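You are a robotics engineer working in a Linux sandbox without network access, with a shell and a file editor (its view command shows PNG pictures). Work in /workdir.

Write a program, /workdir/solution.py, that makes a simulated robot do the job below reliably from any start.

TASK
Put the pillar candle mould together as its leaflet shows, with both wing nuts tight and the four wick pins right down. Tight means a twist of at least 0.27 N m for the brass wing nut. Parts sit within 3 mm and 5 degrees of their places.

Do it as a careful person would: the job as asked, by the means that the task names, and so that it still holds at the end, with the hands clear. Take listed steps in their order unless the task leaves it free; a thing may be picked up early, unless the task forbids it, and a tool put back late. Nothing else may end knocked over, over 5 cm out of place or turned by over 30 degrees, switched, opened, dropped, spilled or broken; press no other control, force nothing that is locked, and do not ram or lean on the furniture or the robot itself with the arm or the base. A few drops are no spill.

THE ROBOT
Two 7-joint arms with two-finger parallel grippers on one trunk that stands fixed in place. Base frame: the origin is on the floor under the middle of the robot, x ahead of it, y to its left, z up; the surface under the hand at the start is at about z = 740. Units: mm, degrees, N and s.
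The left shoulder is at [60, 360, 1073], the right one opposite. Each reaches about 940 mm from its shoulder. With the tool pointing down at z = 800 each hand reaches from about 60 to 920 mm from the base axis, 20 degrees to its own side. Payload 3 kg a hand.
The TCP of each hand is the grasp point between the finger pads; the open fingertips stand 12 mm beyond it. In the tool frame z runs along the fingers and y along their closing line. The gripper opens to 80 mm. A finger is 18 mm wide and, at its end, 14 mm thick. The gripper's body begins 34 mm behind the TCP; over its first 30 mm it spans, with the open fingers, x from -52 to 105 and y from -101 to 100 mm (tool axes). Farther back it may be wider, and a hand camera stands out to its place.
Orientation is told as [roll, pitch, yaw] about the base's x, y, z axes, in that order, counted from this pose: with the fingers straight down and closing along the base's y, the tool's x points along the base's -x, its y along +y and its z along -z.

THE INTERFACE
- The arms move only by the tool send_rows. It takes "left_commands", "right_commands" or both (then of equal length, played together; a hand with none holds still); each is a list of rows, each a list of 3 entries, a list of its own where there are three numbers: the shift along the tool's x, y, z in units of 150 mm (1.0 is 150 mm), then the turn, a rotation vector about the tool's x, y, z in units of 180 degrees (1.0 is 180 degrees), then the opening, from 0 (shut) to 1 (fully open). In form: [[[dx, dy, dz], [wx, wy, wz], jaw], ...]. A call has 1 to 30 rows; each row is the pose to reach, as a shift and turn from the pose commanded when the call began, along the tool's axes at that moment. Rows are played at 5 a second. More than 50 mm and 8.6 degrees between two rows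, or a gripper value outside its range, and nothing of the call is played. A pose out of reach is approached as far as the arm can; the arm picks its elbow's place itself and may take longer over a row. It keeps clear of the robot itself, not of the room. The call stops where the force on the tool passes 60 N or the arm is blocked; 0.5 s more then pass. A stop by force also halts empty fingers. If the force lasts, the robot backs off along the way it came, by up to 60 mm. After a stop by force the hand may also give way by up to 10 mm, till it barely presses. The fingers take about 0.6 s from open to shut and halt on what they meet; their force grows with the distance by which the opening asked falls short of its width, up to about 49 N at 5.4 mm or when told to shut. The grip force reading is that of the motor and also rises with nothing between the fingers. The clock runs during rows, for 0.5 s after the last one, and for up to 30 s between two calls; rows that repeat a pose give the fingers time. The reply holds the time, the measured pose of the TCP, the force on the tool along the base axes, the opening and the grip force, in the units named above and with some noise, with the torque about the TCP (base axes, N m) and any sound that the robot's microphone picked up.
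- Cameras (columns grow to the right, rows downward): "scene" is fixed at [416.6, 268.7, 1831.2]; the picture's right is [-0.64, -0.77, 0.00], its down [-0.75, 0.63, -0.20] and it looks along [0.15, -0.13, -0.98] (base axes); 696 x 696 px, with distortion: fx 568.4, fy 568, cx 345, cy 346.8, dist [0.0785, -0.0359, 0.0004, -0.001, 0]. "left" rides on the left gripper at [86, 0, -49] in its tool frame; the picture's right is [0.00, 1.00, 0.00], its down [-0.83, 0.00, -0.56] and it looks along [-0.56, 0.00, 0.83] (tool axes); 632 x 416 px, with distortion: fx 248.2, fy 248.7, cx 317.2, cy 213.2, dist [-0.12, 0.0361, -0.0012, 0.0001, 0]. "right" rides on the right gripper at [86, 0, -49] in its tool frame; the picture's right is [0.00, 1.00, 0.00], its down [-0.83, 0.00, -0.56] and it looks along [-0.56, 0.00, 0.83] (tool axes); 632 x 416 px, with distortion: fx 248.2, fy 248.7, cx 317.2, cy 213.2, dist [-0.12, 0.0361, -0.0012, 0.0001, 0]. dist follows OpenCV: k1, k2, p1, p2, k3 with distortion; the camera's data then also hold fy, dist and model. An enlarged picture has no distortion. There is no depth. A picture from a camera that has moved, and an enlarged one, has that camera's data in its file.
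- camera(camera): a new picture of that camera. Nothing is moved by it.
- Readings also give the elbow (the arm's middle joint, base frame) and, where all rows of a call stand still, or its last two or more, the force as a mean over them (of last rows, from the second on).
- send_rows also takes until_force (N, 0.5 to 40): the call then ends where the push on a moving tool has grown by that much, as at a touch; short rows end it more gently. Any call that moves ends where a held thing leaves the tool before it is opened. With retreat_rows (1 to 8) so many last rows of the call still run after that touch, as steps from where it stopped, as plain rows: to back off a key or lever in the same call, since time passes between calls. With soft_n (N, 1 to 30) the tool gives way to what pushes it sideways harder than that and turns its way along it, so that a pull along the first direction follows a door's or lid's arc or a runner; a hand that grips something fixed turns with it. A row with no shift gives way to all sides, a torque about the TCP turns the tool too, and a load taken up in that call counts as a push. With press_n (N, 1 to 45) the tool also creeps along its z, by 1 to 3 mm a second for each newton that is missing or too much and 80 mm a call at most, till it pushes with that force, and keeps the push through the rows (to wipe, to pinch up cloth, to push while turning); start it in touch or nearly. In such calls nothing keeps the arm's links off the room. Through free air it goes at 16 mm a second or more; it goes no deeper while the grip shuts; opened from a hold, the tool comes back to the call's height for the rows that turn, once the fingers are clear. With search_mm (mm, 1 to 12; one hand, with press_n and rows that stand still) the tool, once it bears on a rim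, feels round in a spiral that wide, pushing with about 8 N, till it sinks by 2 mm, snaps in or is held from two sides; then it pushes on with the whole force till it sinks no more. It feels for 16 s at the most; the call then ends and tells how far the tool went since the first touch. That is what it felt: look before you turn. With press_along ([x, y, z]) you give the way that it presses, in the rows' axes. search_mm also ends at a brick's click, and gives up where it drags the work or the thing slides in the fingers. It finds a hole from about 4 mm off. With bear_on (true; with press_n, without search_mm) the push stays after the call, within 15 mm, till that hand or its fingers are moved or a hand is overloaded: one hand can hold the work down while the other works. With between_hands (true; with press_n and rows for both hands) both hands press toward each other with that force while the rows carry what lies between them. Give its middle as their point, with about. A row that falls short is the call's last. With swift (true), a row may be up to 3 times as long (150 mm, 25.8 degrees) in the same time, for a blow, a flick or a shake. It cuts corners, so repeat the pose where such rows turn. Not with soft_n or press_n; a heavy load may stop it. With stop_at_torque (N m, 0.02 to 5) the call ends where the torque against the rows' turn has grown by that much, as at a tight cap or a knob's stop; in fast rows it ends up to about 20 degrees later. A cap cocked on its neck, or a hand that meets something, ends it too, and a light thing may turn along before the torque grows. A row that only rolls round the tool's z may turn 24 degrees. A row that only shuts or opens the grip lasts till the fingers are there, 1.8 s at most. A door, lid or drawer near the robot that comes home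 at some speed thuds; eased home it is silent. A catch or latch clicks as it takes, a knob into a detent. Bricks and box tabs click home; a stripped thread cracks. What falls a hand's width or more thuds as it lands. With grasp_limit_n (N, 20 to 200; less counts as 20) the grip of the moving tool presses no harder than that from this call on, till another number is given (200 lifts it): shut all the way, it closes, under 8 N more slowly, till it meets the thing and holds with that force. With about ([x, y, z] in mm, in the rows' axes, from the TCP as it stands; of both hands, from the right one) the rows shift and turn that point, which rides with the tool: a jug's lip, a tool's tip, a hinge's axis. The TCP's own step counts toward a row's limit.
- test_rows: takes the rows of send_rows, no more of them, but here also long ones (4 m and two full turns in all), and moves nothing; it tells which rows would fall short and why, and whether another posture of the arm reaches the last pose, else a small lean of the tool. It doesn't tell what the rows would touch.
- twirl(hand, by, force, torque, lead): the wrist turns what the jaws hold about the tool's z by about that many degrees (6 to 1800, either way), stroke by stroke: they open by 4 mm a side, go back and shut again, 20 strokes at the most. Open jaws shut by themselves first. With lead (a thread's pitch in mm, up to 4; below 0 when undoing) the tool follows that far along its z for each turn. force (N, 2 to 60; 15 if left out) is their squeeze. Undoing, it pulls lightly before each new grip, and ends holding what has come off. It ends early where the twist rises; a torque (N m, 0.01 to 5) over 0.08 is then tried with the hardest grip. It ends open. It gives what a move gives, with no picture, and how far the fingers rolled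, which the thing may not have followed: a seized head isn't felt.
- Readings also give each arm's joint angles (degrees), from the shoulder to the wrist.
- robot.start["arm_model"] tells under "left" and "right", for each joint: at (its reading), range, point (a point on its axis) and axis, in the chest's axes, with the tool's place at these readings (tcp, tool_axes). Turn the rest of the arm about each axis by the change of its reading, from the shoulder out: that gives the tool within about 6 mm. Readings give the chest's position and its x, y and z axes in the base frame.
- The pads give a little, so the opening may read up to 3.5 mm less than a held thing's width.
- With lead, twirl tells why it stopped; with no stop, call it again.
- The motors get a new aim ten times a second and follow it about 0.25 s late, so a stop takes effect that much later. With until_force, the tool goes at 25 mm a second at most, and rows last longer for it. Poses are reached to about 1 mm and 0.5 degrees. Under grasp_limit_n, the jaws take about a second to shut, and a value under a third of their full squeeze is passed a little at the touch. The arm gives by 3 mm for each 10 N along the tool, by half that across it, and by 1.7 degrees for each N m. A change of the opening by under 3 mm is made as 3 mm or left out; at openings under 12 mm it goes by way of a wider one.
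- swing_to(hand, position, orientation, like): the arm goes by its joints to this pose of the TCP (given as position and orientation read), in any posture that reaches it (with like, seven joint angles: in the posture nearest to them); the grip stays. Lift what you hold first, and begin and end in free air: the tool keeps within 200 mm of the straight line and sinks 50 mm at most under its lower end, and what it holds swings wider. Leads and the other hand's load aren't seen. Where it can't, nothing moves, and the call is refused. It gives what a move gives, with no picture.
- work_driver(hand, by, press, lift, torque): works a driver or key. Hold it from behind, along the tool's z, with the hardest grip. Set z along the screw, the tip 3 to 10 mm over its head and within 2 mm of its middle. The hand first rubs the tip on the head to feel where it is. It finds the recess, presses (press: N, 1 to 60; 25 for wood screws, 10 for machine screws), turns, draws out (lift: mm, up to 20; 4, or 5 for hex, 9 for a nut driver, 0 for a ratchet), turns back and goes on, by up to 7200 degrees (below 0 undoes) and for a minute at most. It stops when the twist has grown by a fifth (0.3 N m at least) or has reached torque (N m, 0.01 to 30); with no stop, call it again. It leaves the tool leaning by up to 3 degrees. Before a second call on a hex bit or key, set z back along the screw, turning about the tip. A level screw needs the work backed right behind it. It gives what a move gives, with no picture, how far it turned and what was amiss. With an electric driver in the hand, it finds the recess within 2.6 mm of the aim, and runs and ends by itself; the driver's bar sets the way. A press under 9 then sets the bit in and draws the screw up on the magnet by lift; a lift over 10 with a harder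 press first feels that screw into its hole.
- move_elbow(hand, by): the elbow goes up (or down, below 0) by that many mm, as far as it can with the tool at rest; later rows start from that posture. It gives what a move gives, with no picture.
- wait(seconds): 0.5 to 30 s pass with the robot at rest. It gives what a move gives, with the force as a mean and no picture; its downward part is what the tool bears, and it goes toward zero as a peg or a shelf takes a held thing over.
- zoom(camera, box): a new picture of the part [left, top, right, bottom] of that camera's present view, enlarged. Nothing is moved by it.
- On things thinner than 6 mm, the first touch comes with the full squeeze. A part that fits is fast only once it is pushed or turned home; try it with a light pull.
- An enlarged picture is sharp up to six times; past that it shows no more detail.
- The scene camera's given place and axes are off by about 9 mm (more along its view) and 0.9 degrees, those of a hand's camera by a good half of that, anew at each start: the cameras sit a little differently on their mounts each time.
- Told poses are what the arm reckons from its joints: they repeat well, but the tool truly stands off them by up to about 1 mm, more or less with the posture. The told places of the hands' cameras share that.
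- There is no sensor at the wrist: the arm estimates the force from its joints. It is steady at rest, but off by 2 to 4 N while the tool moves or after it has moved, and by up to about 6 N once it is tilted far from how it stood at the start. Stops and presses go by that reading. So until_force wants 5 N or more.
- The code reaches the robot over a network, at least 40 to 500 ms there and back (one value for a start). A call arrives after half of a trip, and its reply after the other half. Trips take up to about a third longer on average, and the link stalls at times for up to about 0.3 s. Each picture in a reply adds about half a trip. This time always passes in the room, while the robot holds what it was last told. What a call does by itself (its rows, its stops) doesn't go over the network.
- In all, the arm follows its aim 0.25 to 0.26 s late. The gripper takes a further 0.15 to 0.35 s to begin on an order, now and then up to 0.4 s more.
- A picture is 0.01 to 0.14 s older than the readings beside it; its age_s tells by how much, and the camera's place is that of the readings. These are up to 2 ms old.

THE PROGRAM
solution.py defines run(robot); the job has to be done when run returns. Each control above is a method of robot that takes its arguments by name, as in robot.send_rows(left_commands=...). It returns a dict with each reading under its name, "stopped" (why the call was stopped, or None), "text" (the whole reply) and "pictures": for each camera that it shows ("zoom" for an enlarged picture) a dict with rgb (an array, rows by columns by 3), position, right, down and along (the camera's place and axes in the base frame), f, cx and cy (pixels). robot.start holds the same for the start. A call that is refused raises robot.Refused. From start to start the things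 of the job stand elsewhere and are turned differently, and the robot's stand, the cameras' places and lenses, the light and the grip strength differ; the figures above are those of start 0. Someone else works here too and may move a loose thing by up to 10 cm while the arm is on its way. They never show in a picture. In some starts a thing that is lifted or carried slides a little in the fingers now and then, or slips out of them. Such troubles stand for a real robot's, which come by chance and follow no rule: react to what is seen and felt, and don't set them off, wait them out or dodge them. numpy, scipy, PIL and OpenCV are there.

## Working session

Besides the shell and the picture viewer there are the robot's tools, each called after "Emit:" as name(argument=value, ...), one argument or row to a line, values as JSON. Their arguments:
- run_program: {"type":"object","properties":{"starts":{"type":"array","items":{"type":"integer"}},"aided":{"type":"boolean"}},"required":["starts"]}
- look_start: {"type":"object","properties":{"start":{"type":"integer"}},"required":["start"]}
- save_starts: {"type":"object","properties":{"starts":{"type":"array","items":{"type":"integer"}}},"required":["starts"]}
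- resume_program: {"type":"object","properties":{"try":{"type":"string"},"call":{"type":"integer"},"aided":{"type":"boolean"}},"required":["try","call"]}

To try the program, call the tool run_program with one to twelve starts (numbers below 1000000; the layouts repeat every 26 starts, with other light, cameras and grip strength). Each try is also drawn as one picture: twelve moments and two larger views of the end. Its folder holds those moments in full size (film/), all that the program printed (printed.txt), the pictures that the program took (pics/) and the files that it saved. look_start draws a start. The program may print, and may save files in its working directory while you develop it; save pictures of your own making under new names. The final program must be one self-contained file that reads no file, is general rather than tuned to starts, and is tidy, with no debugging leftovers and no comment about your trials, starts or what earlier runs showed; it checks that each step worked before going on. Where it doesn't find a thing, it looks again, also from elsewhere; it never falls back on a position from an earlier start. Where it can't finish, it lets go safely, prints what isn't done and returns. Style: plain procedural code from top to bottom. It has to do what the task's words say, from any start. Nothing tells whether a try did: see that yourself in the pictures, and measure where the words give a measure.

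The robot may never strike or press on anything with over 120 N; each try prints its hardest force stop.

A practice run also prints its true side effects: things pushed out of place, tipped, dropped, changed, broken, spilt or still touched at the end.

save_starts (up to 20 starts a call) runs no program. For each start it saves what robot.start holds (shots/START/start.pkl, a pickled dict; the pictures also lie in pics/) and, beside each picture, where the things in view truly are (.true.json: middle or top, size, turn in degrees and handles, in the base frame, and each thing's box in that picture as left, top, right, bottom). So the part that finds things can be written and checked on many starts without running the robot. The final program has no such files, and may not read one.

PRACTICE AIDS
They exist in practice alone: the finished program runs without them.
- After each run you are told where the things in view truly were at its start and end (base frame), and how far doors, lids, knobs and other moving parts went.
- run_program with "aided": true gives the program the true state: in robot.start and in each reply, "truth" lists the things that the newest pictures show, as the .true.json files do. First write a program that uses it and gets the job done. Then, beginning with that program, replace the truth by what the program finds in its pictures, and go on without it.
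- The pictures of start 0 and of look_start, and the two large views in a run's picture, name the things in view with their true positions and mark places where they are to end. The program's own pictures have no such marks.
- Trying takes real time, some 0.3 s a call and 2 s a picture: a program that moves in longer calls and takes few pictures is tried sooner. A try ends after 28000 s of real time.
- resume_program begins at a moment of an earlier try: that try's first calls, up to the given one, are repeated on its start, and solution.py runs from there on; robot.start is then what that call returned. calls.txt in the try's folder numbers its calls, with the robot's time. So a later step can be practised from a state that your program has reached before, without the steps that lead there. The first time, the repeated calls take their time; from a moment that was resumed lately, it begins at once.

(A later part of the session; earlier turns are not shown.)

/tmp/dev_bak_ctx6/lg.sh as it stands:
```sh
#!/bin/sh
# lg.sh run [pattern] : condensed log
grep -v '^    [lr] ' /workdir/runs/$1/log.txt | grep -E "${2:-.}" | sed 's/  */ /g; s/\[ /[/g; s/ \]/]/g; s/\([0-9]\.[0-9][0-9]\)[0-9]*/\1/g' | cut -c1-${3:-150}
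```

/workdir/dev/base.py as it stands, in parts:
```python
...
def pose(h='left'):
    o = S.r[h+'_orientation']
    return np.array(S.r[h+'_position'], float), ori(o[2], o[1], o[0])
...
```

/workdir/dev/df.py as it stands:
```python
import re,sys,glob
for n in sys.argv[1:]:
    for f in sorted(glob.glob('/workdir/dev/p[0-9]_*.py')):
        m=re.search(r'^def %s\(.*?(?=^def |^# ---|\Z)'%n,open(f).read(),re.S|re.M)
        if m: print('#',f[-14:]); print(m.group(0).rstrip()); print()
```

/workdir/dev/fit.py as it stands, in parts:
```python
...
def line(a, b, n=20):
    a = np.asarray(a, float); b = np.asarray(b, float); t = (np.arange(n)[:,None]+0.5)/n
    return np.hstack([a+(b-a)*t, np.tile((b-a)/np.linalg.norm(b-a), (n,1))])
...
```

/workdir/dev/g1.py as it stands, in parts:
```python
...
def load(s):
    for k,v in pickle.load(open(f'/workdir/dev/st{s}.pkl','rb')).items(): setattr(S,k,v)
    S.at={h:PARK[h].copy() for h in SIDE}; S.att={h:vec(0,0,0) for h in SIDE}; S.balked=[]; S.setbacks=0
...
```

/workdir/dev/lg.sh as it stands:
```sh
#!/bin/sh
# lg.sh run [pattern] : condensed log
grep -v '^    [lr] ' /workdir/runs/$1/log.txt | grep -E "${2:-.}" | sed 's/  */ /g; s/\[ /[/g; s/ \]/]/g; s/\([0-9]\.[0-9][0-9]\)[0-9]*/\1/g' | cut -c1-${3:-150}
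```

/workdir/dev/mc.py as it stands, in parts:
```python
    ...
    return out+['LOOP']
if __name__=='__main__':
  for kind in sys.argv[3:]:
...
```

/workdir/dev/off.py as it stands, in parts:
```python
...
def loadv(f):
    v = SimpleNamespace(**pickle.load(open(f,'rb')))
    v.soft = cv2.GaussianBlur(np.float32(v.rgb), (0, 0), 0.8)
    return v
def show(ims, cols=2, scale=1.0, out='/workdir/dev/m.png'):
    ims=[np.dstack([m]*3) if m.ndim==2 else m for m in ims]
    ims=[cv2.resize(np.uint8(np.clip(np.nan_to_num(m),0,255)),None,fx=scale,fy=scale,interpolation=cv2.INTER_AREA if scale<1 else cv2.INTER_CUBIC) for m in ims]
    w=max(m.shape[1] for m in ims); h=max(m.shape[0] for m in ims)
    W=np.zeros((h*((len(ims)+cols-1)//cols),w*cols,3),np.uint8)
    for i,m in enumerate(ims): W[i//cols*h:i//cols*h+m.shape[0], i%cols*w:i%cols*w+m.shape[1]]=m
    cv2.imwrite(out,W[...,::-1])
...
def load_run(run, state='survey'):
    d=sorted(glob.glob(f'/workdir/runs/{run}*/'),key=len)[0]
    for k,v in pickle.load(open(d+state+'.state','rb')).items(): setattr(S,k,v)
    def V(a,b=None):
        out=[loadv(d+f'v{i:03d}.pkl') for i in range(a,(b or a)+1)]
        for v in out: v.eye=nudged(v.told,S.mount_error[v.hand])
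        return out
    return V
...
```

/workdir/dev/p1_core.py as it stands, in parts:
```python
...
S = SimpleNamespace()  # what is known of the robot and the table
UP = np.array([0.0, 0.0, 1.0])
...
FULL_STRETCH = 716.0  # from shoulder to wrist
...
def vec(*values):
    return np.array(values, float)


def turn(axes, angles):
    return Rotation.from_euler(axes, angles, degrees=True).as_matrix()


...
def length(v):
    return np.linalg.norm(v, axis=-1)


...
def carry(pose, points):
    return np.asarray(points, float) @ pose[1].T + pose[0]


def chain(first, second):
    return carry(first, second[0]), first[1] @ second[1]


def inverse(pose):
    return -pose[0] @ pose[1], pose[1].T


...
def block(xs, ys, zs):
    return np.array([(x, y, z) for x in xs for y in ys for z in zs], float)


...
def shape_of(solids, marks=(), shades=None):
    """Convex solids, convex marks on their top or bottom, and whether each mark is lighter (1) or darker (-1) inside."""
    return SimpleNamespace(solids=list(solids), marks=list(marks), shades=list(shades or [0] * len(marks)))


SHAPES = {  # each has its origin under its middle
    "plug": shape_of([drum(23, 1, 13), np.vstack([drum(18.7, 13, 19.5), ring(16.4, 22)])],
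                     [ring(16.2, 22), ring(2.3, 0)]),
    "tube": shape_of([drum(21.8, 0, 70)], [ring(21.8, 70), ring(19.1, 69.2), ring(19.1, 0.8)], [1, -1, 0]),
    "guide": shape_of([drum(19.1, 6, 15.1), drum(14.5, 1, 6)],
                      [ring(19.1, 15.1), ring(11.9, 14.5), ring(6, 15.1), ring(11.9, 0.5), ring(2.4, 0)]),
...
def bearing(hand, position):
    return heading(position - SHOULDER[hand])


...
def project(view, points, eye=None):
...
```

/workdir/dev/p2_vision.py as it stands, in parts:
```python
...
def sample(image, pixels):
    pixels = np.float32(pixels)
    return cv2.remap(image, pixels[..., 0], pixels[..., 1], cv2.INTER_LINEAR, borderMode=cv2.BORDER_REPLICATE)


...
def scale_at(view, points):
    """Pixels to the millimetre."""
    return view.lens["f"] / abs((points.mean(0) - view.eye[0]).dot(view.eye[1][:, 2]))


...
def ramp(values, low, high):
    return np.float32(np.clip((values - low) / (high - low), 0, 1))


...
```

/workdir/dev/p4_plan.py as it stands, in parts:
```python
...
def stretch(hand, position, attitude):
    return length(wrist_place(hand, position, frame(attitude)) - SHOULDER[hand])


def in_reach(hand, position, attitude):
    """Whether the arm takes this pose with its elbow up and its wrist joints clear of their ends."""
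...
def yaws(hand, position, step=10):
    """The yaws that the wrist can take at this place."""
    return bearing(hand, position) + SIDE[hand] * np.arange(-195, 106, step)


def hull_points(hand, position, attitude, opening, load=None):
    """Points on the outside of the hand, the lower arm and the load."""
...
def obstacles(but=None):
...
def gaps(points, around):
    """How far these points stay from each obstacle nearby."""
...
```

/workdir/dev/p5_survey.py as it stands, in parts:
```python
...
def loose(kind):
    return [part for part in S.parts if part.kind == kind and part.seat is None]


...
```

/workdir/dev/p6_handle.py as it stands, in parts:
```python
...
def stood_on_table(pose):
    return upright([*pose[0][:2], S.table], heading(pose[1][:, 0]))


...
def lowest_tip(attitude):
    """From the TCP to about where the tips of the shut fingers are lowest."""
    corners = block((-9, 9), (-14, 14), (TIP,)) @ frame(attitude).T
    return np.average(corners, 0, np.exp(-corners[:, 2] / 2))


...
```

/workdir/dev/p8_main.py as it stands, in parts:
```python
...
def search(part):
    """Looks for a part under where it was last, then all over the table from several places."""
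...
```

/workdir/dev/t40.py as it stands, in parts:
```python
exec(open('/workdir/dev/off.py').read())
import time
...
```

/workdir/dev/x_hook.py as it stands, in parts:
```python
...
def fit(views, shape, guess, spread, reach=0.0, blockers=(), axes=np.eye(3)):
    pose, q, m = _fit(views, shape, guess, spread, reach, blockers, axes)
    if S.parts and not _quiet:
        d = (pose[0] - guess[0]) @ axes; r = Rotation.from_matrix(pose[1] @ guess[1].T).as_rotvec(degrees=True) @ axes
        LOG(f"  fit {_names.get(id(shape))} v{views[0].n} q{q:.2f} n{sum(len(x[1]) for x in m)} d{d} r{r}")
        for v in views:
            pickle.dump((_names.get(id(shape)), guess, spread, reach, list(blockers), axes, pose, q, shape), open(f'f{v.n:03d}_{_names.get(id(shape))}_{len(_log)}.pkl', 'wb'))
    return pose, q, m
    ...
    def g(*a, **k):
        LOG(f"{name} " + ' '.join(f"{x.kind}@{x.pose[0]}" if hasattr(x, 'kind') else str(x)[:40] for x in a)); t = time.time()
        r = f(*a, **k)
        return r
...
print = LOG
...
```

View /workdir/dev/m.png

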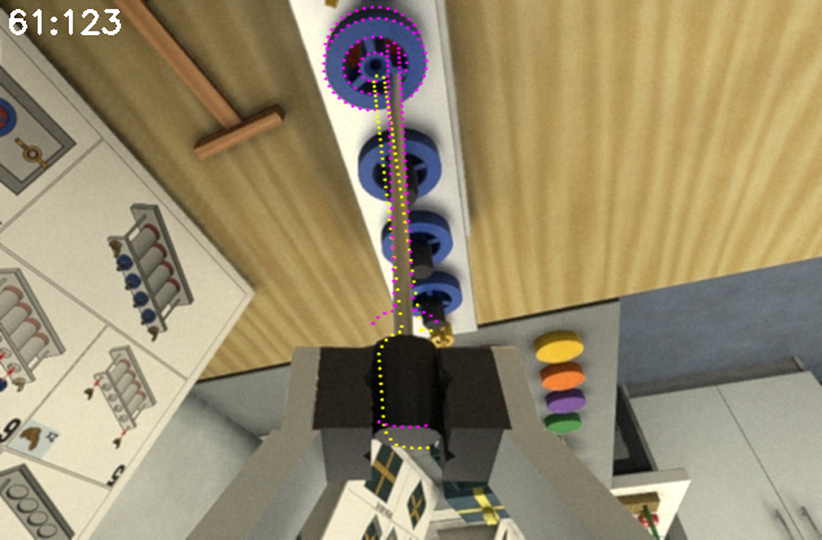

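```bash
cd /workdir/dev; python3 df.py visible_shape outline nearest_edges approach; cat > hp.py <<'E'
# held pin cases: list of (run, view, rest)
exec(open('/workdir/dev/off.py').read())
import re
def held_cases(pat='05[2-9]_*'):
    out=[]
    for f in sorted(glob.glob(f'/workdir/runs/{pat}/log.txt')):
        L=open(f).read().split('\n')
        for i,l in enumerate(L):
            m=re.match(r'\s*fit guide v(\d+)',l)
            if m and re.match(r'\s*fit pin v'+m[1],L[i-1]):
                rest=next((x for x in L[i:i+7] if x.startswith('REST')),'REST pin 999').split()[2]
                out.append((f.split('/')[3],int(m[1]),float(rest)))
    return out
def fits(run,n,name):
    r=[pickle.load(open(f,'rb')) for f in sorted(glob.glob(f'/workdir/runs/{run}/f{n:03d}_*'))]
    return [x for x in r if x[0]==name]
def tipcrop(v,pose,txt,r=36,marks=()):
    u,w=project(v,carry(pose,vec(0,0,0)[None]))[0]
    im=cv2.warpAffine(v.rgb,np.float32([[2,0,2*(r-u)],[0,2,2*(r-w)]]),(4*r,4*r),flags=cv2.INTER_CUBIC)
    for dx in (-26,16): cv2.line(im,(2*r+dx,2*r),(2*r+dx+10,2*r),(255,0,255),1)
    for p in marks:
        a,b=np.int32((p-(u,w)+r)*2); cv2.line(im,(a+28,b),(a+40,b),(0,255,0),1); cv2.line(im,(a-28,b),(a-40,b),(0,255,0),1)
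    cv2.putText(im,txt,(2,12),0,0.4,(255,255,0),1); return im
if __name__=='__main__':
    C=held_cases('055_*'); ims=[]
    for run,n,rest in C:
        v=loadv(f'/workdir/runs/{run}/v{n:03d}.pkl'); F=fits(run,n,'pin'); g,p=F[0][1],F[-1][6]
        ims.append(tipcrop(v,p,f'{run[9:]}:{n} {((p[0]-g[0])@v.tool[1])[0]:.1f} r{rest:.0f}',marks=project(v,g[0][None])))
    show(ims[:42],7,1.0)
E
python3 hp.py
```

```text
# v/p6_handle.py
def visible_shape(part):
    """A part's shape, less what is sunk in the mould or the holder, and squashed if it is rubber in a grip."""
    shape, scale, floor = SHAPES[part.kind], 1, vec(-np.inf, -np.inf, 0)
    if part.kind == "plug" and part.held is not None:
        scale = (1, (reading(part.hand, "opening") + 1.5) / WIDTH["plug"], 1)
    if part.kind in ("plug", "guide", "pin") and part.seat is not None:
        floor[2] = S.table + HOME[part.kind] + ENTRY[part.kind] - part.pose[0][2]
    elif part.kind == "pin" and part.held is None and in_holder(part.pose):
        floor[2] = HOLDER_TOP - PIN_IN_HOLDER
        shape = shape_of(shape.solids + [ring(3.6, 0)])
    return shape_of([np.maximum(solid * scale, floor) for solid in shape.solids],
                    [mark * scale for mark in shape.marks], shape.shades)

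# v/p2_vision.py
def outline(view, shape, pose, blockers):
    """Points on the shape's visible edges, in its own frame, their outward normals in the picture and shades."""
    hidden, eye = view.hidden | cover(view, blockers, 3), carry(inverse(pose), view.eye[0])
    marks = [(mark, shade) for mark, shade in zip(shape.marks, shape.shades) if (eye[2] < mark[0, 2]) == (mark[0, 2] < 2)]
    inner = cover(view, [carry(pose, solid) for solid in shape.solids], -2)
    inner |= cover(view, [carry(pose, mark) for mark, _ in marks], 1)
    points, normals, shades = [np.zeros((0, 3))], [np.zeros((0, 2))], [np.zeros(0)]
    for piece, shade in [(solid, None) for solid in shape.solids] + marks:
        corners = project(view, carry(pose, piece)).clip(-5000, 5000)
        order = cv2.convexHull(np.float32(corners), returnPoints=False).ravel()
        order = np.r_[order, order[0]]
        way = np.r_[0, np.cumsum(length(np.diff(corners[order], axis=0)))]
        stops = np.linspace(0, way[-1], int(np.clip(way[-1] / 6, 14, 140)), endpoint=False) + 1
        here, ahead = (np.column_stack([np.interp(stops + d, way, c) for c in piece[order].T]) for d in (0, 0.5))
        pixels = project(view, carry(pose, here))
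        along = project(view, carry(pose, ahead)) - pixels
        keep = (pixels > 4).all(1) & (pixels < vec(*hidden.shape[::-1]) - 5).all(1) & (length(along) > 1e-6)
        u, v = np.int32(pixels[keep].round()).T
        keep[keep] = ~(hidden[v, u] | (inner[v, u] & (shade is None)))
        points.append(here[keep])
        normals.append(along[keep, ::-1] * (1, -1) / length(along[keep])[:, None])
        shades.append(np.full(keep.sum(), shade or 0))
    return np.vstack(points), np.vstack(normals), np.concatenate(shades)

# v/p2_vision.py
def nearest_edges(view, pixels, normals, shades, reach):
    """Where the picture has an edge across each outline point, and whether it has one."""
    steps = np.arange(-reach - 0.5, reach + 0.6, 0.5)
    line = pixels[:, None] + steps[:, None] * normals[:, None]
    along = (normals[:, ::-1] * (1, -1))[:, None]
    strength = sum(contrast(view.soft, line + k * along, normals[:, None], shades[:, None]) for k in (-1.5, 0, 1.5)) / 3
    before, middle, after = strength[:, :-2], strength[:, 1:-1], strength[:, 2:]
    peaks = middle * (middle >= before) * (middle > after) * np.exp(-0.7 * (steps[1:-1] / reach) ** 2)
    best = np.arange(len(pixels)), peaks.argmax(1)
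    bend = np.minimum(before[best] - 2 * middle[best] + after[best], -1e-9)
    offset = steps[1:-1][best[1]] + np.clip(0.25 * (before[best] - after[best]) / bend, -0.5, 0.5)
    edges = pixels + offset[:, None] * normals
    lengthwise = contrast(view.soft, edges[:, None], along, 0)[:, 0]
    return edges, (peaks[best] > 0.016) & (lengthwise < 0.6 * middle[best])

# v/p6_handle.py
def approach(part, way):
    """Goes above a pose at a part and looks where exactly the part is, from elsewhere if it is hidden from there."""
    opening, place = S.jaw[way.hand], middle_of(part)
    travel(way.hand, hover(way), way.attitude)
    spread = (5, 5, 0.2, 1.5, 1.5, 3) if part.kind == "pin" or lean(part.pose) > 5 else (5, 5, 0.2, 0.1, 0.1, 3)
    if not sight(part, [look(way.hand, extent(part), 25)], spread, 12):
        part.sure = examine(part, place)
        if not part.sure or length(middle_of(part) - place) > 12:
            raise Trouble("the " + part.kind + " is not where it was")
        S.jaw[way.hand] = opening
        travel(way.hand, hover(way), way.attitude)
```

View /workdir/dev/m.png

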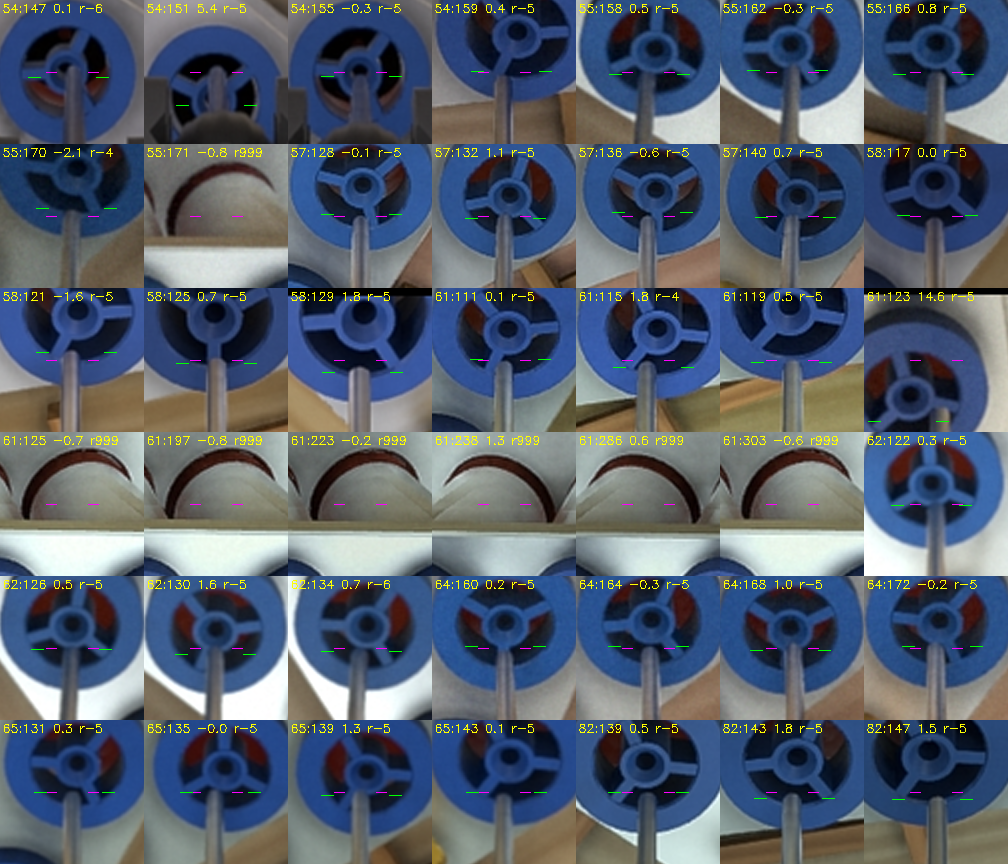

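```bash
cd /workdir/dev; n=$(grep -n "fit pin v170" /workdir/runs/055_start55/log.txt | head -1 | cut -d: -f1); sed -n "$((n-2)),$((n+9))p" /workdir/runs/055_start55/log.txt | grep "^ *l" | sed -E 's/ +/ /g; s/ F\[.*\] Tz.* g[0-9.]+//' | cut -c1-150; python3 - <<'E'
import glob,re,numpy as np
# lateral error at entry pose before each REST
out=[]
for f in sorted(glob.glob('/workdir/runs/05[3-5]_*/log.txt')):
    L=open(f).read().split('\n')
    for i,l in enumerate(L):
        if l.startswith('ARM'):
            m=re.search(r'e\[([^\]]*)\]',L[i+1]); k=next((x for x in L[i:i+6] if x.startswith('REST')),'? ?').split()[1]
            if m: e=np.array(m[1].split(),float); out.append((round(np.hypot(*e[:2]),1),k,f[14:25]))
out.sort(reverse=True); print(len(out),np.percentile([o[0] for o in out],[50,90,99]),out[:8])
E
python3 df.py stretch cheapest raise_elbow go_round
```

```text
 l 4r e[-0.2 -0.43 -0.2 ] p[672.6 98. 981.3] a[-56.3 -21.6 1.2] q[ -7 21 30 112 5 31 -41] E56 t1418.0 T2688 c74 {"left joints allow a turn about the t
 l 2r e[ 0.2 -0.03 -0.58] p[673. 98.4 969.2] a[-56.3 -21.5 1.2] q[ -6 22 29 113 5 30 -41] E58 t1419.0 T2689 c74 {"left joints allow a turn about the t
 l 2r e[0.18 0.85 0.07] p[670.5 105. 962.6] a[-56.1 -22.8 0.9] q[ -8 22 30 115 6 27 -42] E60 t1420.3 T2691 c74 {"left joints allow a turn about the to
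 l 19r e[ 0.28 -2.45 1.27] p[670.6 101.7 877.4] a[-56.2 -23.3 1. ] q[ -5 32 27 115 3 17 -43] E74 t1424.7 T2718 c74 {'until_force': 8} {"left joints al
 l 3r e[ 0. 0. -0.3] p[670.6 101.7 877.1] a[-56.2 -23.4 1. ] q[ -5 32 27 115 3 17 -43] E75 t1426.7 T2727 c74 {"left joints allow a turn about the tool
 l 4r e[-0.1 2. -0.8] p[670.5 103.7 936.6] a[-56.1 -22.9 1.1] q[ -7 25 30 115 5 24 -42] E66 t1428.1 T2728 c74 {"left joints allow a turn about the too
 l 4r e[-0.46 1.5 -0.18] p[670.1 104. 936.9] a[-56.1 -0.1 0.2] q[ 6 29 18 100 -11 52 -26] E38 t1429.5 T2729 c75 {"left joints allow a turn about the t
647 [0.4   0.8   1.154] [(np.float64(2.7), 'pin', '054_start36'), (np.float64(2.3), 'pin', '054_start36'), (np.float64(1.9), 'pin', '054_start36'), (np.float64(1.7), 'pin', '054_start36'), (np.float64(1.3), '?', '054_start36'), (np.float64(1.2), 'pin', '054_start36'), (np.float64(1.2), 'firm', '055_start64'), (np.float64(1.1), 'tube', '053_start34')]
# dev/p4_plan.py
def stretch(hand, position, attitude):
    return length(wrist_place(hand, position, frame(attitude)) - SHOULDER[hand])

# dev/p4_plan.py
def cheapest(options, opening, but=None, sweep=None):
    """The best of some options (hand, position, attitude, cost), counting crowding; None if all hit something."""
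    around, best = obstacles(but), None
    options = [(*way, cost + abs(way[2][0] - S.att[way[0]][0]) / 180 + S.dice.uniform(0, 5 * S.setbacks))
               for *way, cost in options]
    for hand, position, attitude, cost in sorted(options, key=lambda option: option[3]):
        if best and cost >= best.cost:
            break
        ends = [position] if sweep is None else [position, position + sweep]
        if all(in_reach(hand, end, attitude) for end in ends) and not balked(position, attitude):
            points = hull_points(hand, position, attitude, opening)
            gap = gaps(points, around)
            if sweep is not None and gap.min() > 0.5:
                gap = gaps(swept(points, sweep), around)
            cost += ((16 - gap).clip(0) ** 2).sum() / 16 + max(stretch(hand, position, attitude) - FULL_STRETCH + 12, 0)
            if gap.min() > 0.5 and points[:, 2].min() > S.table + 0.5 and not (best and cost >= best.cost):
                best = SimpleNamespace(hand=hand, position=position, attitude=vec(*attitude), cost=cost, gap=gap.min())
    return best

# dev/p4_plan.py
def raise_elbow(hand):
    """Brings the elbow back up if it has wandered to one side."""
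    sideways = (reading(hand, "elbow") - SHOULDER[hand]) @ turn("z", bearing(hand, S.at[hand]))[:, 1]
    if abs(sideways) > 140 and abs(S.att[hand][1]) < 12:
        S.reply = S.robot.move_elbow(hand=hand, by=150)
        resync(hand)

# dev/p4_plan.py
def go_round(hand, position, attitude):
    """Goes to a pose by a way that is clear of the things. It feels its way down into a narrow place."""
    shoulder, elbow = reading(hand, "joint angles")[2:4]
    if (abs(shoulder) > 80 or elbow < 24) and not load_of(hand):
        unwind(hand)
    way = route(hand, vec(*position), vec(*attitude))
    if way[0][0][2] > S.at[hand][2] + 1:
        go(hand, *way[0], step=25)
    if not load_of(hand):
        raise_elbow(hand)
    narrow = gaps(hull_points(hand, *way[-1], S.jaw[hand], load_of(hand)), obstacles()).min() < 8
    for (last, before), (place, turned) in zip(way, way[1:]):
        if length(place - last) + length(turned - before) > 0.01:
            stopped = move(hand, place, turned, **({"until_force": 15} if narrow and place is way[-1][0] else {}))
            if stopped:
                S.balked += [] if load_of(hand) else way[-1:]
                raise Trouble("the arm stopped on its way: " + stopped)
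```

```bash
cd /workdir/dev; ./lg.sh 055_start55 . 100 | sed -n '/pin does not go right/,$p' | grep -v "^examine\|^look_at\|^clear_hand\|^audit\|^STATE\|^===\|STRAY\|fit stand\|fit nut" | head -14; python3 - <<'E'
exec(open('/workdir/dev/off.py').read())
ims=[]
for n in (171,172,180,181):
    v=loadv(f'/workdir/runs/055_start55/v{n:03d}.pkl'); u,w=project(v,vec(672,97,850)[None])[0]; r=60
    ims.append(cv2.warpAffine(v.rgb,np.float32([[2,0,2*(r-u)],[0,2,2*(r-w)]]),(4*r,4*r),flags=cv2.INTER_CUBIC))
show(ims,4,1.0)
E
```

```text
Setback: the pin does not go right down
 fit pin v171 q0.21 n19 d[6.47 -2.34 -0.17] r[0.71 2.39 0.01]
A pin is not in its place.
 fit pin v171 q0.84 n28 d[-0.42 -0.31 -0.33] r[0.12 -0.04 0.06]
 fit pin v171 q0.69 n23 d[-0.15 -0.66 -0.52] r[0.03 -0.12 0.03]
 fit pin v171 q0.74 n26 d[-0.32 -0.17 -0.56] r[0.21 -0.07 0.02]
 fit guide v171 q0.94 n101 d[0.55 -0.56 -0.2] r[0.12 0.11 0.07]
 fit pin v178 q0.22 n20 d[5.35 -2.44 7.34] r[0.88 1.89 0.01]
search pin@[672.67 98.48 762.74]
 recognise pin v[180, 181] at [672.67 98.48 846.41]
EXAMINE pin 0.42 [672.37 97.38 854.49] 9.96
 recognise pin v[187, 188] at [672. 96. 851.5]
EXAMINE pin 0.56 [673.24 95.53 852.46] 31.22
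 recognise pin v[189, 190] at [736. 76. 739.5]
```

View /workdir/dev/m.png

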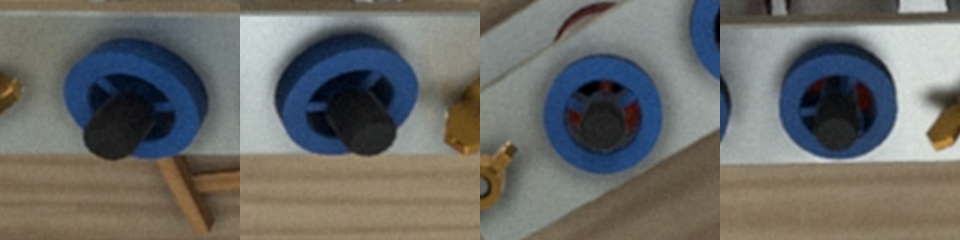

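```bash
cd /workdir/dev
python3 df.py contrast sample middle_of supposed yaws; cat > t41.py <<'E'
exec(open('/workdir/dev/hp.py').read().split("if __name__")[0])
def sight_held_pin(pin, view):
    shape = shape_of([carry(pin.held, solid) for solid in SHAPES["pin"].solids])
    grip, quality, _ = fit([view], shape, view.tool, (0.2, 0.6, 1.5, 0.6, 0.3, 0.1), 6, axes=pin.pose[1])
    angles = np.arange(-15, 15, 0.2)
    poses = [chain((grip[0], grip[1] @ turn("y", angle)), pin.held) for angle in angles]
    tips, shafts = (project(view, np.array([carry(pose, z * UP) for pose in poses])) for z in (0, 10))
    along = (shafts - tips) / length(shafts - tips)[:, None] * scale_at(view, pin.pose[0][None])
    def tone(ups, sides):
        return np.log(12 + np.mean([sample(view.soft, (tips + up * along + side * along[:, ::-1] * (1, -1))[None])[0] for up in ups for side in sides], 0))
    metal = tone((1, 2, 3), (-0.7, 0, 0.7))
    around = tone((-1, -2), (-0.7, 0, 0.7)), tone((1, 2, 3), (-3,)), tone((1, 2, 3), (3,))
    scores = np.min([length(metal - other) for other in around], 0) - 0.5 * length(metal - tone((5, 7, 9, 11), (-0.7, 0, 0.7)))
    scores *= 1 - abs(angles) / 30
    i = scores.argmax(); far = abs(angles - angles[i]) > 1.5
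    return poses[i], quality, scores[i], scores[far].max(), angles[i], (grip[0] - view.tool[0]) @ pin.pose[1]
R=[]
for run,n,rest in held_cases('0[45]*'):
    F=fits(run,n,'pin')
    if not F: continue
    v=loadv(f'/workdir/runs/{run}/v{n:03d}.pkl'); g=F[0][1]; shift,axes=chain(inverse(v.tool),g)
    if length(carry((shift,axes),vec(0,0,110)))>15: continue
    st=Rotation.align_vectors([axes[:,2]*(1,0,1)],[axes[:,2]])[0].as_matrix(); shift,axes=st@shift,st@axes; shift[1]=0
    pin=SimpleNamespace(held=(shift,axes),pose=chain(v.tool,(shift,axes)))
    p,q,s,s2,a,d=sight_held_pin(pin,v)
    R.append((q,s,s2,a,d[2],tipcrop(v,p,f'{run[1:3]}/{run[9:]}:{n} {a:.1f} {s:.1f}/{s2:.1f}',marks=project(v,g[0][None]))))
A=np.array([r[:5] for r in R]); print(len(A)); print(np.percentile(A,[0,3,10,50,90,97,100],axis=0).round(2).T)
idx=list(dict.fromkeys([*np.argsort(-abs(A[:,3]))[:14],*np.argsort(A[:,1]-A[:,2])]))[:28]
show([R[i][5] for i in idx],7,1.0)
E
python3 t41.py
```

```text
# v/p2_vision.py
def contrast(image, pixels, normals, shades):
    """The strength of an edge across these normals, relative to the brightness there."""
    outside, inside = sample(image, pixels + 0.7 * normals), sample(image, pixels - 0.7 * normals)
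    step = inside - outside
    return length(step) / (length(inside + outside) / 2 + 60) * np.where(step[..., 2] * shades >= 0, 1, 0.4)

# v/p2_vision.py
def sample(image, pixels):
    pixels = np.float32(pixels)
    return cv2.remap(image, pixels[..., 0], pixels[..., 1], cv2.INTER_LINEAR, borderMode=cv2.BORDER_REPLICATE)

# v/p6_handle.py
def middle_of(part):
    """The middle of a part, or of a pin's knob."""
    return carry(part.pose, solids_of("pin")[0]).mean(0) if part.kind == "pin" else extent(part).mean(0)

# v/p6_handle.py
def supposed(kind, pose):
    return SimpleNamespace(kind=kind, pose=pose, held=None, seat=None)

# dev/p4_plan.py
def yaws(hand, position, step=10):
    """The yaws that the wrist can take at this place."""
    return bearing(hand, position) + SIDE[hand] * np.arange(-195, 106, step)

206
[[ 0.49  0.7   0.76  0.85  0.93  0.95  0.97]
 [ 0.16  0.23  0.34  0.54  0.91  1.32  1.76]
 [ 0.05  0.1   0.14  0.3   0.47  0.57  0.8 ]
 [-6.   -3.37 -1.1   0.6   7.1   8.97 10.4 ]
 [-1.88 -0.82 -0.36  0.25  0.82  1.18  1.89]]
```

View /workdir/dev/m.png

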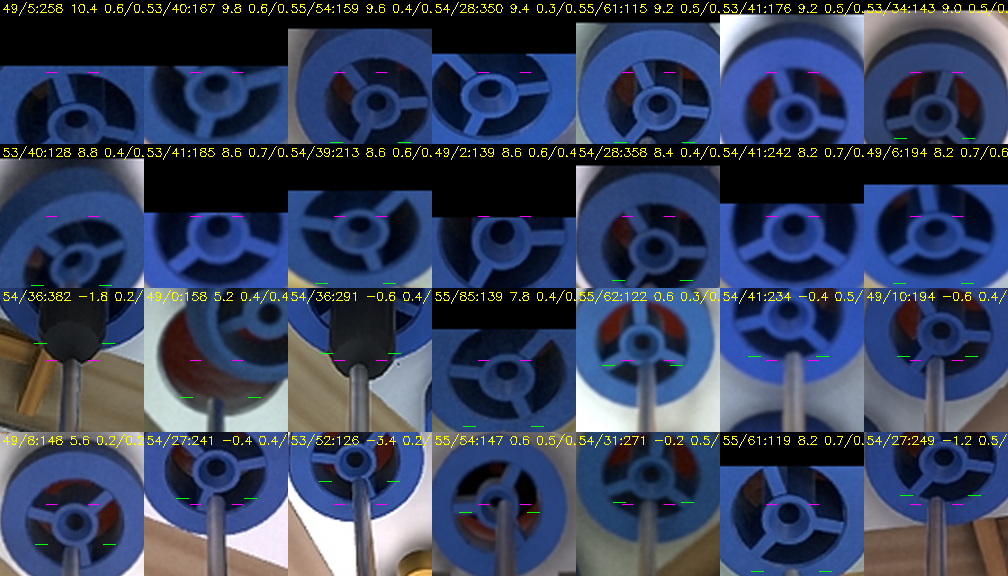

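```bash
cd /workdir/dev; python3 - <<'E'
s=open('t41.py').read()
a=s.index("    def tone"); b=s.index("    scores *= 1 -")
s=s[:a]+'''    grey = np.log(12 + view.soft.min(2))
    def tone(ups, sides=(-0.8, 0, 0.8)):
        return np.array([sample(grey, [tips + up * along + side * along[:, ::-1] * (1, -1) for side in sides]).mean(0) for up in ups])
    metal, beyond = tone((0.7, 1.5)).mean(0), tone((-0.7, -1.5)).mean(0)
    scores = np.minimum(metal, tone(range(2, 22)).min(0) + 0.15) - beyond
'''+s[b:]
s=s.replace("[:14],*np","[:10],*np").replace("[:28]","[:21]")
open('t41.py','w').write(s)
E
python3 t41.py
```

```text
206
[[ 0.49  0.7   0.76  0.85  0.93  0.95  0.97]
 [ 0.22  0.35  0.43  0.76  1.27  1.5   1.78]
 [ 0.01  0.1   0.14  0.32  0.6   0.7   0.85]
 [-5.8  -1.8  -0.4   1.2   3.6   5.37  6.6 ]
 [-1.88 -0.82 -0.36  0.25  0.82  1.18  1.89]]
```

View /workdir/dev/m.png

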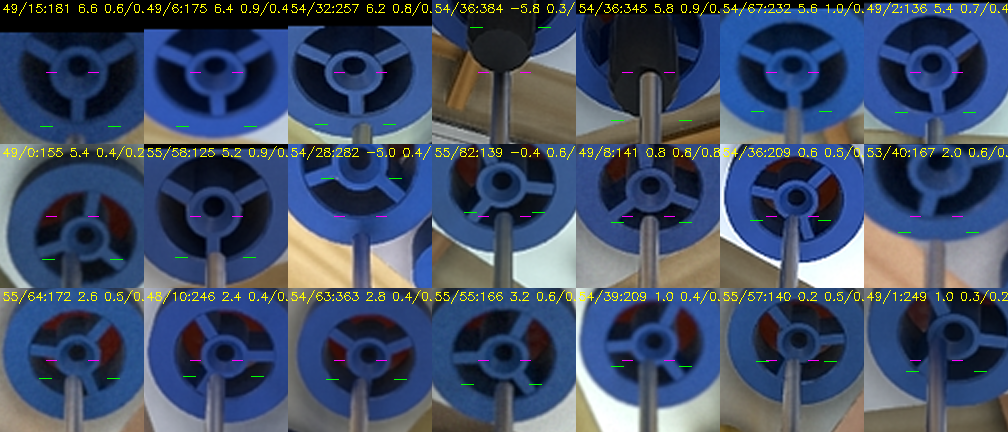

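```bash
cd /workdir/dev; python3 - <<'E'
s=open('t41.py').read()
s=s.replace("grey = np.log(12 + view.soft.min(2))","grey = np.log(25 + (view.soft.min(2) - 0.4 * view.soft[..., 2]).clip(0))")
open('t41.py','w').write(s)
E
python3 t41.py
```

```text
206
[[ 0.49  0.7   0.76  0.85  0.93  0.95  0.97]
 [ 0.14  0.28  0.41  0.67  1.01  1.14  1.23]
 [ 0.01  0.04  0.07  0.12  0.18  0.23  0.4 ]
 [-9.2  -2.97 -1.3  -0.    1.    2.54  5.8 ]
 [-1.88 -0.82 -0.36  0.25  0.82  1.18  1.89]]
```

View /workdir/dev/m.png

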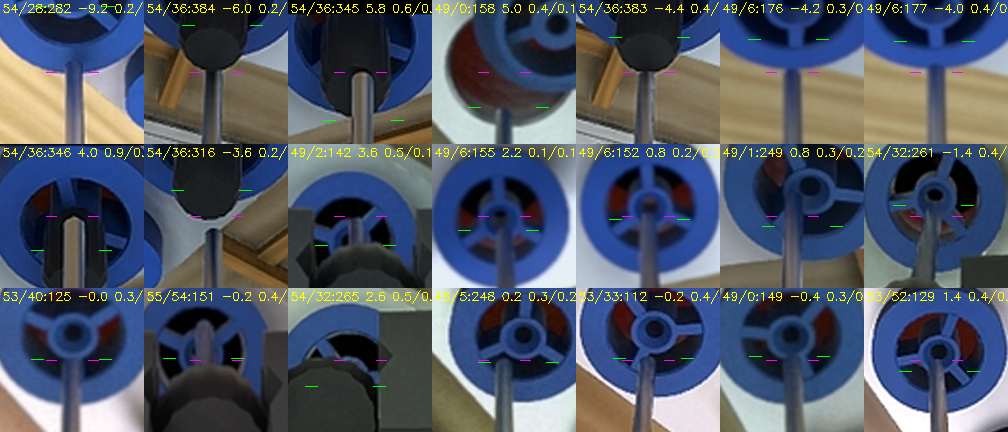

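```bash
cd /workdir/dev; python3 - <<'E'
s=open('t41.py').read()
a=s.index("    metal, beyond"); b=s.index("    i = scores.argmax()")
s=s[:a]+'''    middle, left, right = (tone([0], sides)[0] for sides in ((-0.8, 0, 0.8), [-2.8], [2.8]))
    shaft = ramp(np.minimum(abs(middle - left), abs(middle - right)), 0.05, 0.25) - 0.5
    shaft[np.minimum(left, right) > np.log(60)] = 0.2
    drop = tone((0.7, 1.5)).mean(0) - tone((-0.7, -1.5)).mean(0)
    scores = 0.12 * np.cumsum(shaft) + drop.clip(0, 0.4)
'''+s[b:]
s=s.replace("show([R[i][5] for i in idx]","idx=list(dict.fromkeys([i for i,r in enumerate(R) if r[6] in ('49/6:176','55/54:151','55/54:155','55/54:147','54/28:282','55/61:123','55/55:170','49/6:155')]+[i for i in idx if not R[i][6].startswith('54/36:3')]))[:21]\nshow([R[i][5] for i in idx]").replace("[:21]\nidx","[:30]\nidx")
s=s.replace("marks=project(v,g[0][None]))))","marks=project(v,g[0][None])),f'{run[1:3]}/{run[9:]}:{n}'))").replace("{s:.1f}/{s2:.1f}","{s-s2:.1f}")
open('t41.py','w').write(s)
E
python3 t41.py
```

```text
206
[[  0.49   0.7    0.76   0.85   0.93   0.95   0.97]
 [ -0.06   0.34   1.38   2.68   3.3    3.56   4.6 ]
 [ -0.54   0.02   0.86   1.97   2.66   2.93   3.9 ]
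 [-15.   -12.23  -2.     0.2    1.2    1.97   5.8 ]
 [ -1.88  -0.82  -0.36   0.25   0.82   1.18   1.89]]
```

View /workdir/dev/m.png

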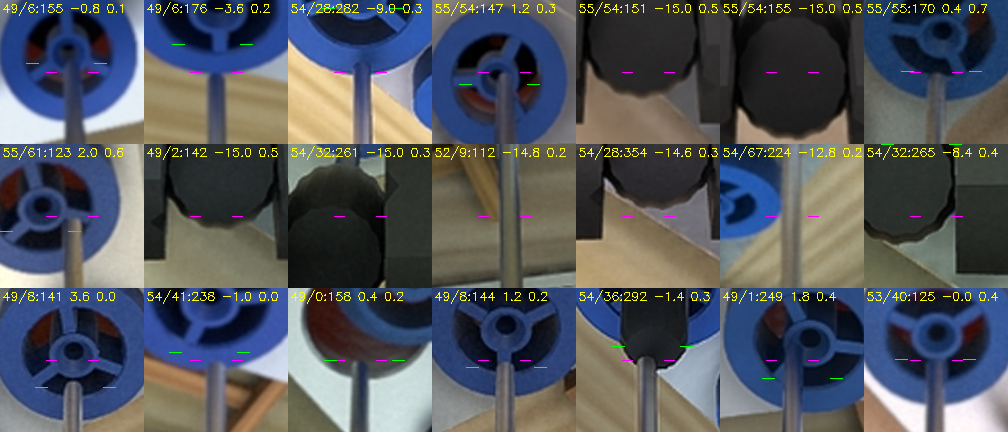

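```bash
cd /workdir/dev; python3 df.py wrist_place in_reach best_grip grips best_stroke touches draw_in | grep -v "^#"; for r in 054_start41 054_start63 055_start54 055_start82 055_start57 055_start90; do ./lg.sh $r "^pick|^EXAMINE|Setback" 70 | grep -B1 -A1 -m1 "grip on the .* failed\|not where it was" | sed 's/namespace.*//; s/Setback: the//' | tr '\n' ' '; echo; done
```

```text
def wrist_place(hand, position, axes):
    """Where the arm's wrist joint lies when the tool stands like this."""
    top = position - 207 * axes[:, 2]
    outward = top - SHOULDER[hand]
    outward -= outward.dot(axes[:, 2]) * axes[:, 2]
    return top - 88 * outward / length(outward)

def in_reach(hand, position, attitude):
    """Whether the arm takes this pose with its elbow up and its wrist joints clear of their ends."""
    axes = frame(attitude)
    arm = wrist_place(hand, position, axes) - SHOULDER[hand]
    span, twist = length(arm), SIDE[hand] * (attitude[0] - bearing(hand, position))
    if not (270 < span < FULL_STRETCH and -192 < twist < (45 if attitude[1] < -20 else 105)):
        return False
    forearm = 12 + np.degrees(np.arccos((47600 + span ** 2) / (786 * span)) - np.arcsin(arm[2] / span))
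    outward, sideways = np.degrees(np.arcsin(axes[:, 2] @ turn("z", heading(arm))[:, :2]))
    return outward < 10 or 90 - forearm - outward > abs(sideways) / 2 - 22

def best_grip(part):
    return cheapest([grip for hand in SIDE for grip in grips(part, hand)], WIDTH[part.kind] + 13, part)

def grips(part, hand):
    """The ways to grip a part."""
    slant, choices, tilts = lean(part.pose), yaws(hand, part.pose[0]), [*range(-50, 51, 10), 52]
    if part.kind in KEYED or ASKEW < slant < 180 - ASKEW:
        choices, tilts = grip_yaw(part) + np.arange(-360, 361, 180), range(-50, 56, 5)
    for yaw in choices:
        for tilt in tilts:
            position, cost = grip_point(part, (yaw, tilt, 0)), tilt_cost(part, yaw, tilt) + 60 * (hand == "right")
            if cost < np.inf:
                yield hand, position, (yaw, tilt, 0), cost
            if slant <= ASKEW and abs(tilt) >= 20 and part.kind in ("plug", "tube", "guide"):  # the very tips reach farther
                yield hand, position + 7 * np.sign(tilt) * turn("z", yaw)[:, 0], (yaw, tilt, 0), cost + 15
    if part.kind == "pin" and slant > 45:
        yield from makeshift_grips(part, hand)

def best_stroke(part, short):
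    """How to slide a part to where it can be gripped, as (way, stroke, whether it is pushed rather than dragged by its top)."""
    shifts, around = helpful_shifts(part), obstacles(part)
    for shift in shifts[:20]:
        stroke = shift * (1 + 10 / length(shift))
        way = cheapest(pushes(part, shift), 0, part, stroke)
        if way and cheapest([(way.hand, way.position, way.attitude, 0)], 0):
            return way, stroke, True
    ways = [way for way in touches(part, short) if in_reach(*way[:3]) and gaps(hull_points(*way[:3], 0), around).min() > 0.5]
    shifts = [shift for shift in shifts if not rolls(part) or abs(wrap(heading(shift) - grip_yaw(part), 180)) < 5]
    for shift in shifts + [25 * shift / length(shift) for shift in shifts]:
        way = cheapest(ways, 0, part, shift)
        if way:
            return way, shift, False
    return None

def touches(part, short):
    """The ways to set the shut finger tips on the top of a part, so far short of its middle, or flat on a pin's shaft."""
    top = vec(*middle_of(part)[:2], min(extent(part)[:, 2].max(), floor_under(part) + (17 if part.kind == "plug" else 99)))
    slants = (0, 9, -9, 15, -15, 22, -22, 29, -29, 36, -36)
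    for hand in SIDE:
        outward = turn("z", bearing(hand, top))[:, 0]
        for attitude in block(yaws(hand, top, 8), (*slants, 44, 52), slants):
            cost, down = length(attitude[1:]) / 10 + 10 * (hand == "right"), frame(attitude)[:, 2]
            if part.kind == "pin":
                for along in (15, 35, 55, 75):
                    lift = 2 + TIP * abs(down @ part.pose[1][:, 2])
                    yield hand, carry(part.pose, (0, 0, along)) - TIP * down + lift * UP, attitude, cost + abs(attitude[2]) / 2
            elif part.kind != "guide" or abs(attitude[1] * attitude[2]) > 200:  # only a corner catches between the spokes
                yield hand, top - lowest_tip(attitude) - short * outward, attitude, cost

def draw_in(part, way, stroke, pushing):
    """Slides a part that cannot be gripped where it lies towards a place where it can."""
    hand, planned, S.jaw[way.hand] = way.hand, extent(part).mean(0), 60
    approach(part, way)
    position = way.position + extent(part).mean(0) - planned
    if length(position - way.position) > 2.5 and not cheapest([(hand, position, way.attitude, 0)], 0, part):
        return
    set_jaws(hand, 0)
    go(hand, vec(*position[:2], S.at[hand][2]))
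    part.sure = False
    move(hand, position - (0 if pushing else 15) * UP, step=3, until_force=7)
    if S.at[hand][2] > position[2] + 6:
        S.balked.append((position, way.attitude))
        raise Trouble("the fingers do not get down to the " + part.kind)
    position[2] = S.at[hand][2] - (0 if pushing else 3)
    go(hand, position)
    move(hand, position + stroke, step=4, until_force=15)
    go(hand, S.at[hand] + 50 * UP)
    part.pose = part.pose[0] + stroke * (0.9 if pushing else 0.6), part.pose[1]
    confirm(part)

pick pin@[674.1 -60.28 754.89]   grip on the pin failed EXAMINE pin 0.90 [685.55 46.44 757.27] 87.79 
pick nut@[560.14 117.35 741.7]   grip on the nut failed EXAMINE nut 0.92 [630.66 151.12 741.22] 89.71 
pick guide@[768.27 -10.02 730.5]   grip on the guide failed EXAMINE guide 0.90 [768.86 -73.32 737.84] 0.19 
pick nut@[596.89 159.93 752.69]   grip on the nut failed EXAMINE nut 0.85 [618.04 226.55 752.7] 89.04 
EXAMINE guide 0.96 [376.47 73.1 755.24] 0.47  guide is not where it was pick guide@[376.52 73.11 748.6]  
EXAMINE tube 0.32 [859.55 629.94 801.98] 60.06  tube is not where it was EXAMINE tube 0.29 [742.95 584.77 819.57] 24.74 
```

```bash
cd /workdir/dev; cat > t42.py <<'E'
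exec(open('/workdir/dev/off.py').read())
load_run('055_start53','end')
part=loose('plug')[0]; part.pose=stood_on_table(part.pose); print(part.pose[0],S.table)
around=obstacles(part); top=vec(979,386,S.table+20); out=turn('z',bearing('left',top))[:,0]
res=[]
for att in block(yaws('left',top,8),range(-60,80,4),range(-40,41,10)):
    p=top-lowest_tip(att); pts=hull_points('left',p,att,0)
    if pts[:,2].min()<S.table+0.5: continue
    s=next((s for s in range(-20,100,2) if in_reach('left',p-s*out,att)),999)
    s2=next((s for s in range(-20,100,2) if stretch('left',p-s*out,att)<FULL_STRETCH),999)
    res.append((s,s2,att.round().tolist(),p))
res.sort(key=lambda r:r[0])
for r in res[:4]: print(r[:3],gaps(hull_points('left',r[3]-r[0]*out,r[2],0),around).min().round())
print(sorted(r[1:3] for r in res)[:3])
E
python3 t42.py
```

```text
[978.67 386.59 738.8 ] 738.8
(18, 18, [-169.0, 60.0, -30.0]) -13.0
(18, 18, [-169.0, 64.0, -30.0]) -13.0
(20, 20, [-185.0, 60.0, -20.0]) -6.0
(20, 20, [-185.0, 64.0, -20.0]) -5.0
[(18, [-169.0, 60.0, -30.0]), (18, [-169.0, 64.0, -30.0]), (20, [-193.0, 60.0, -10.0])]
```

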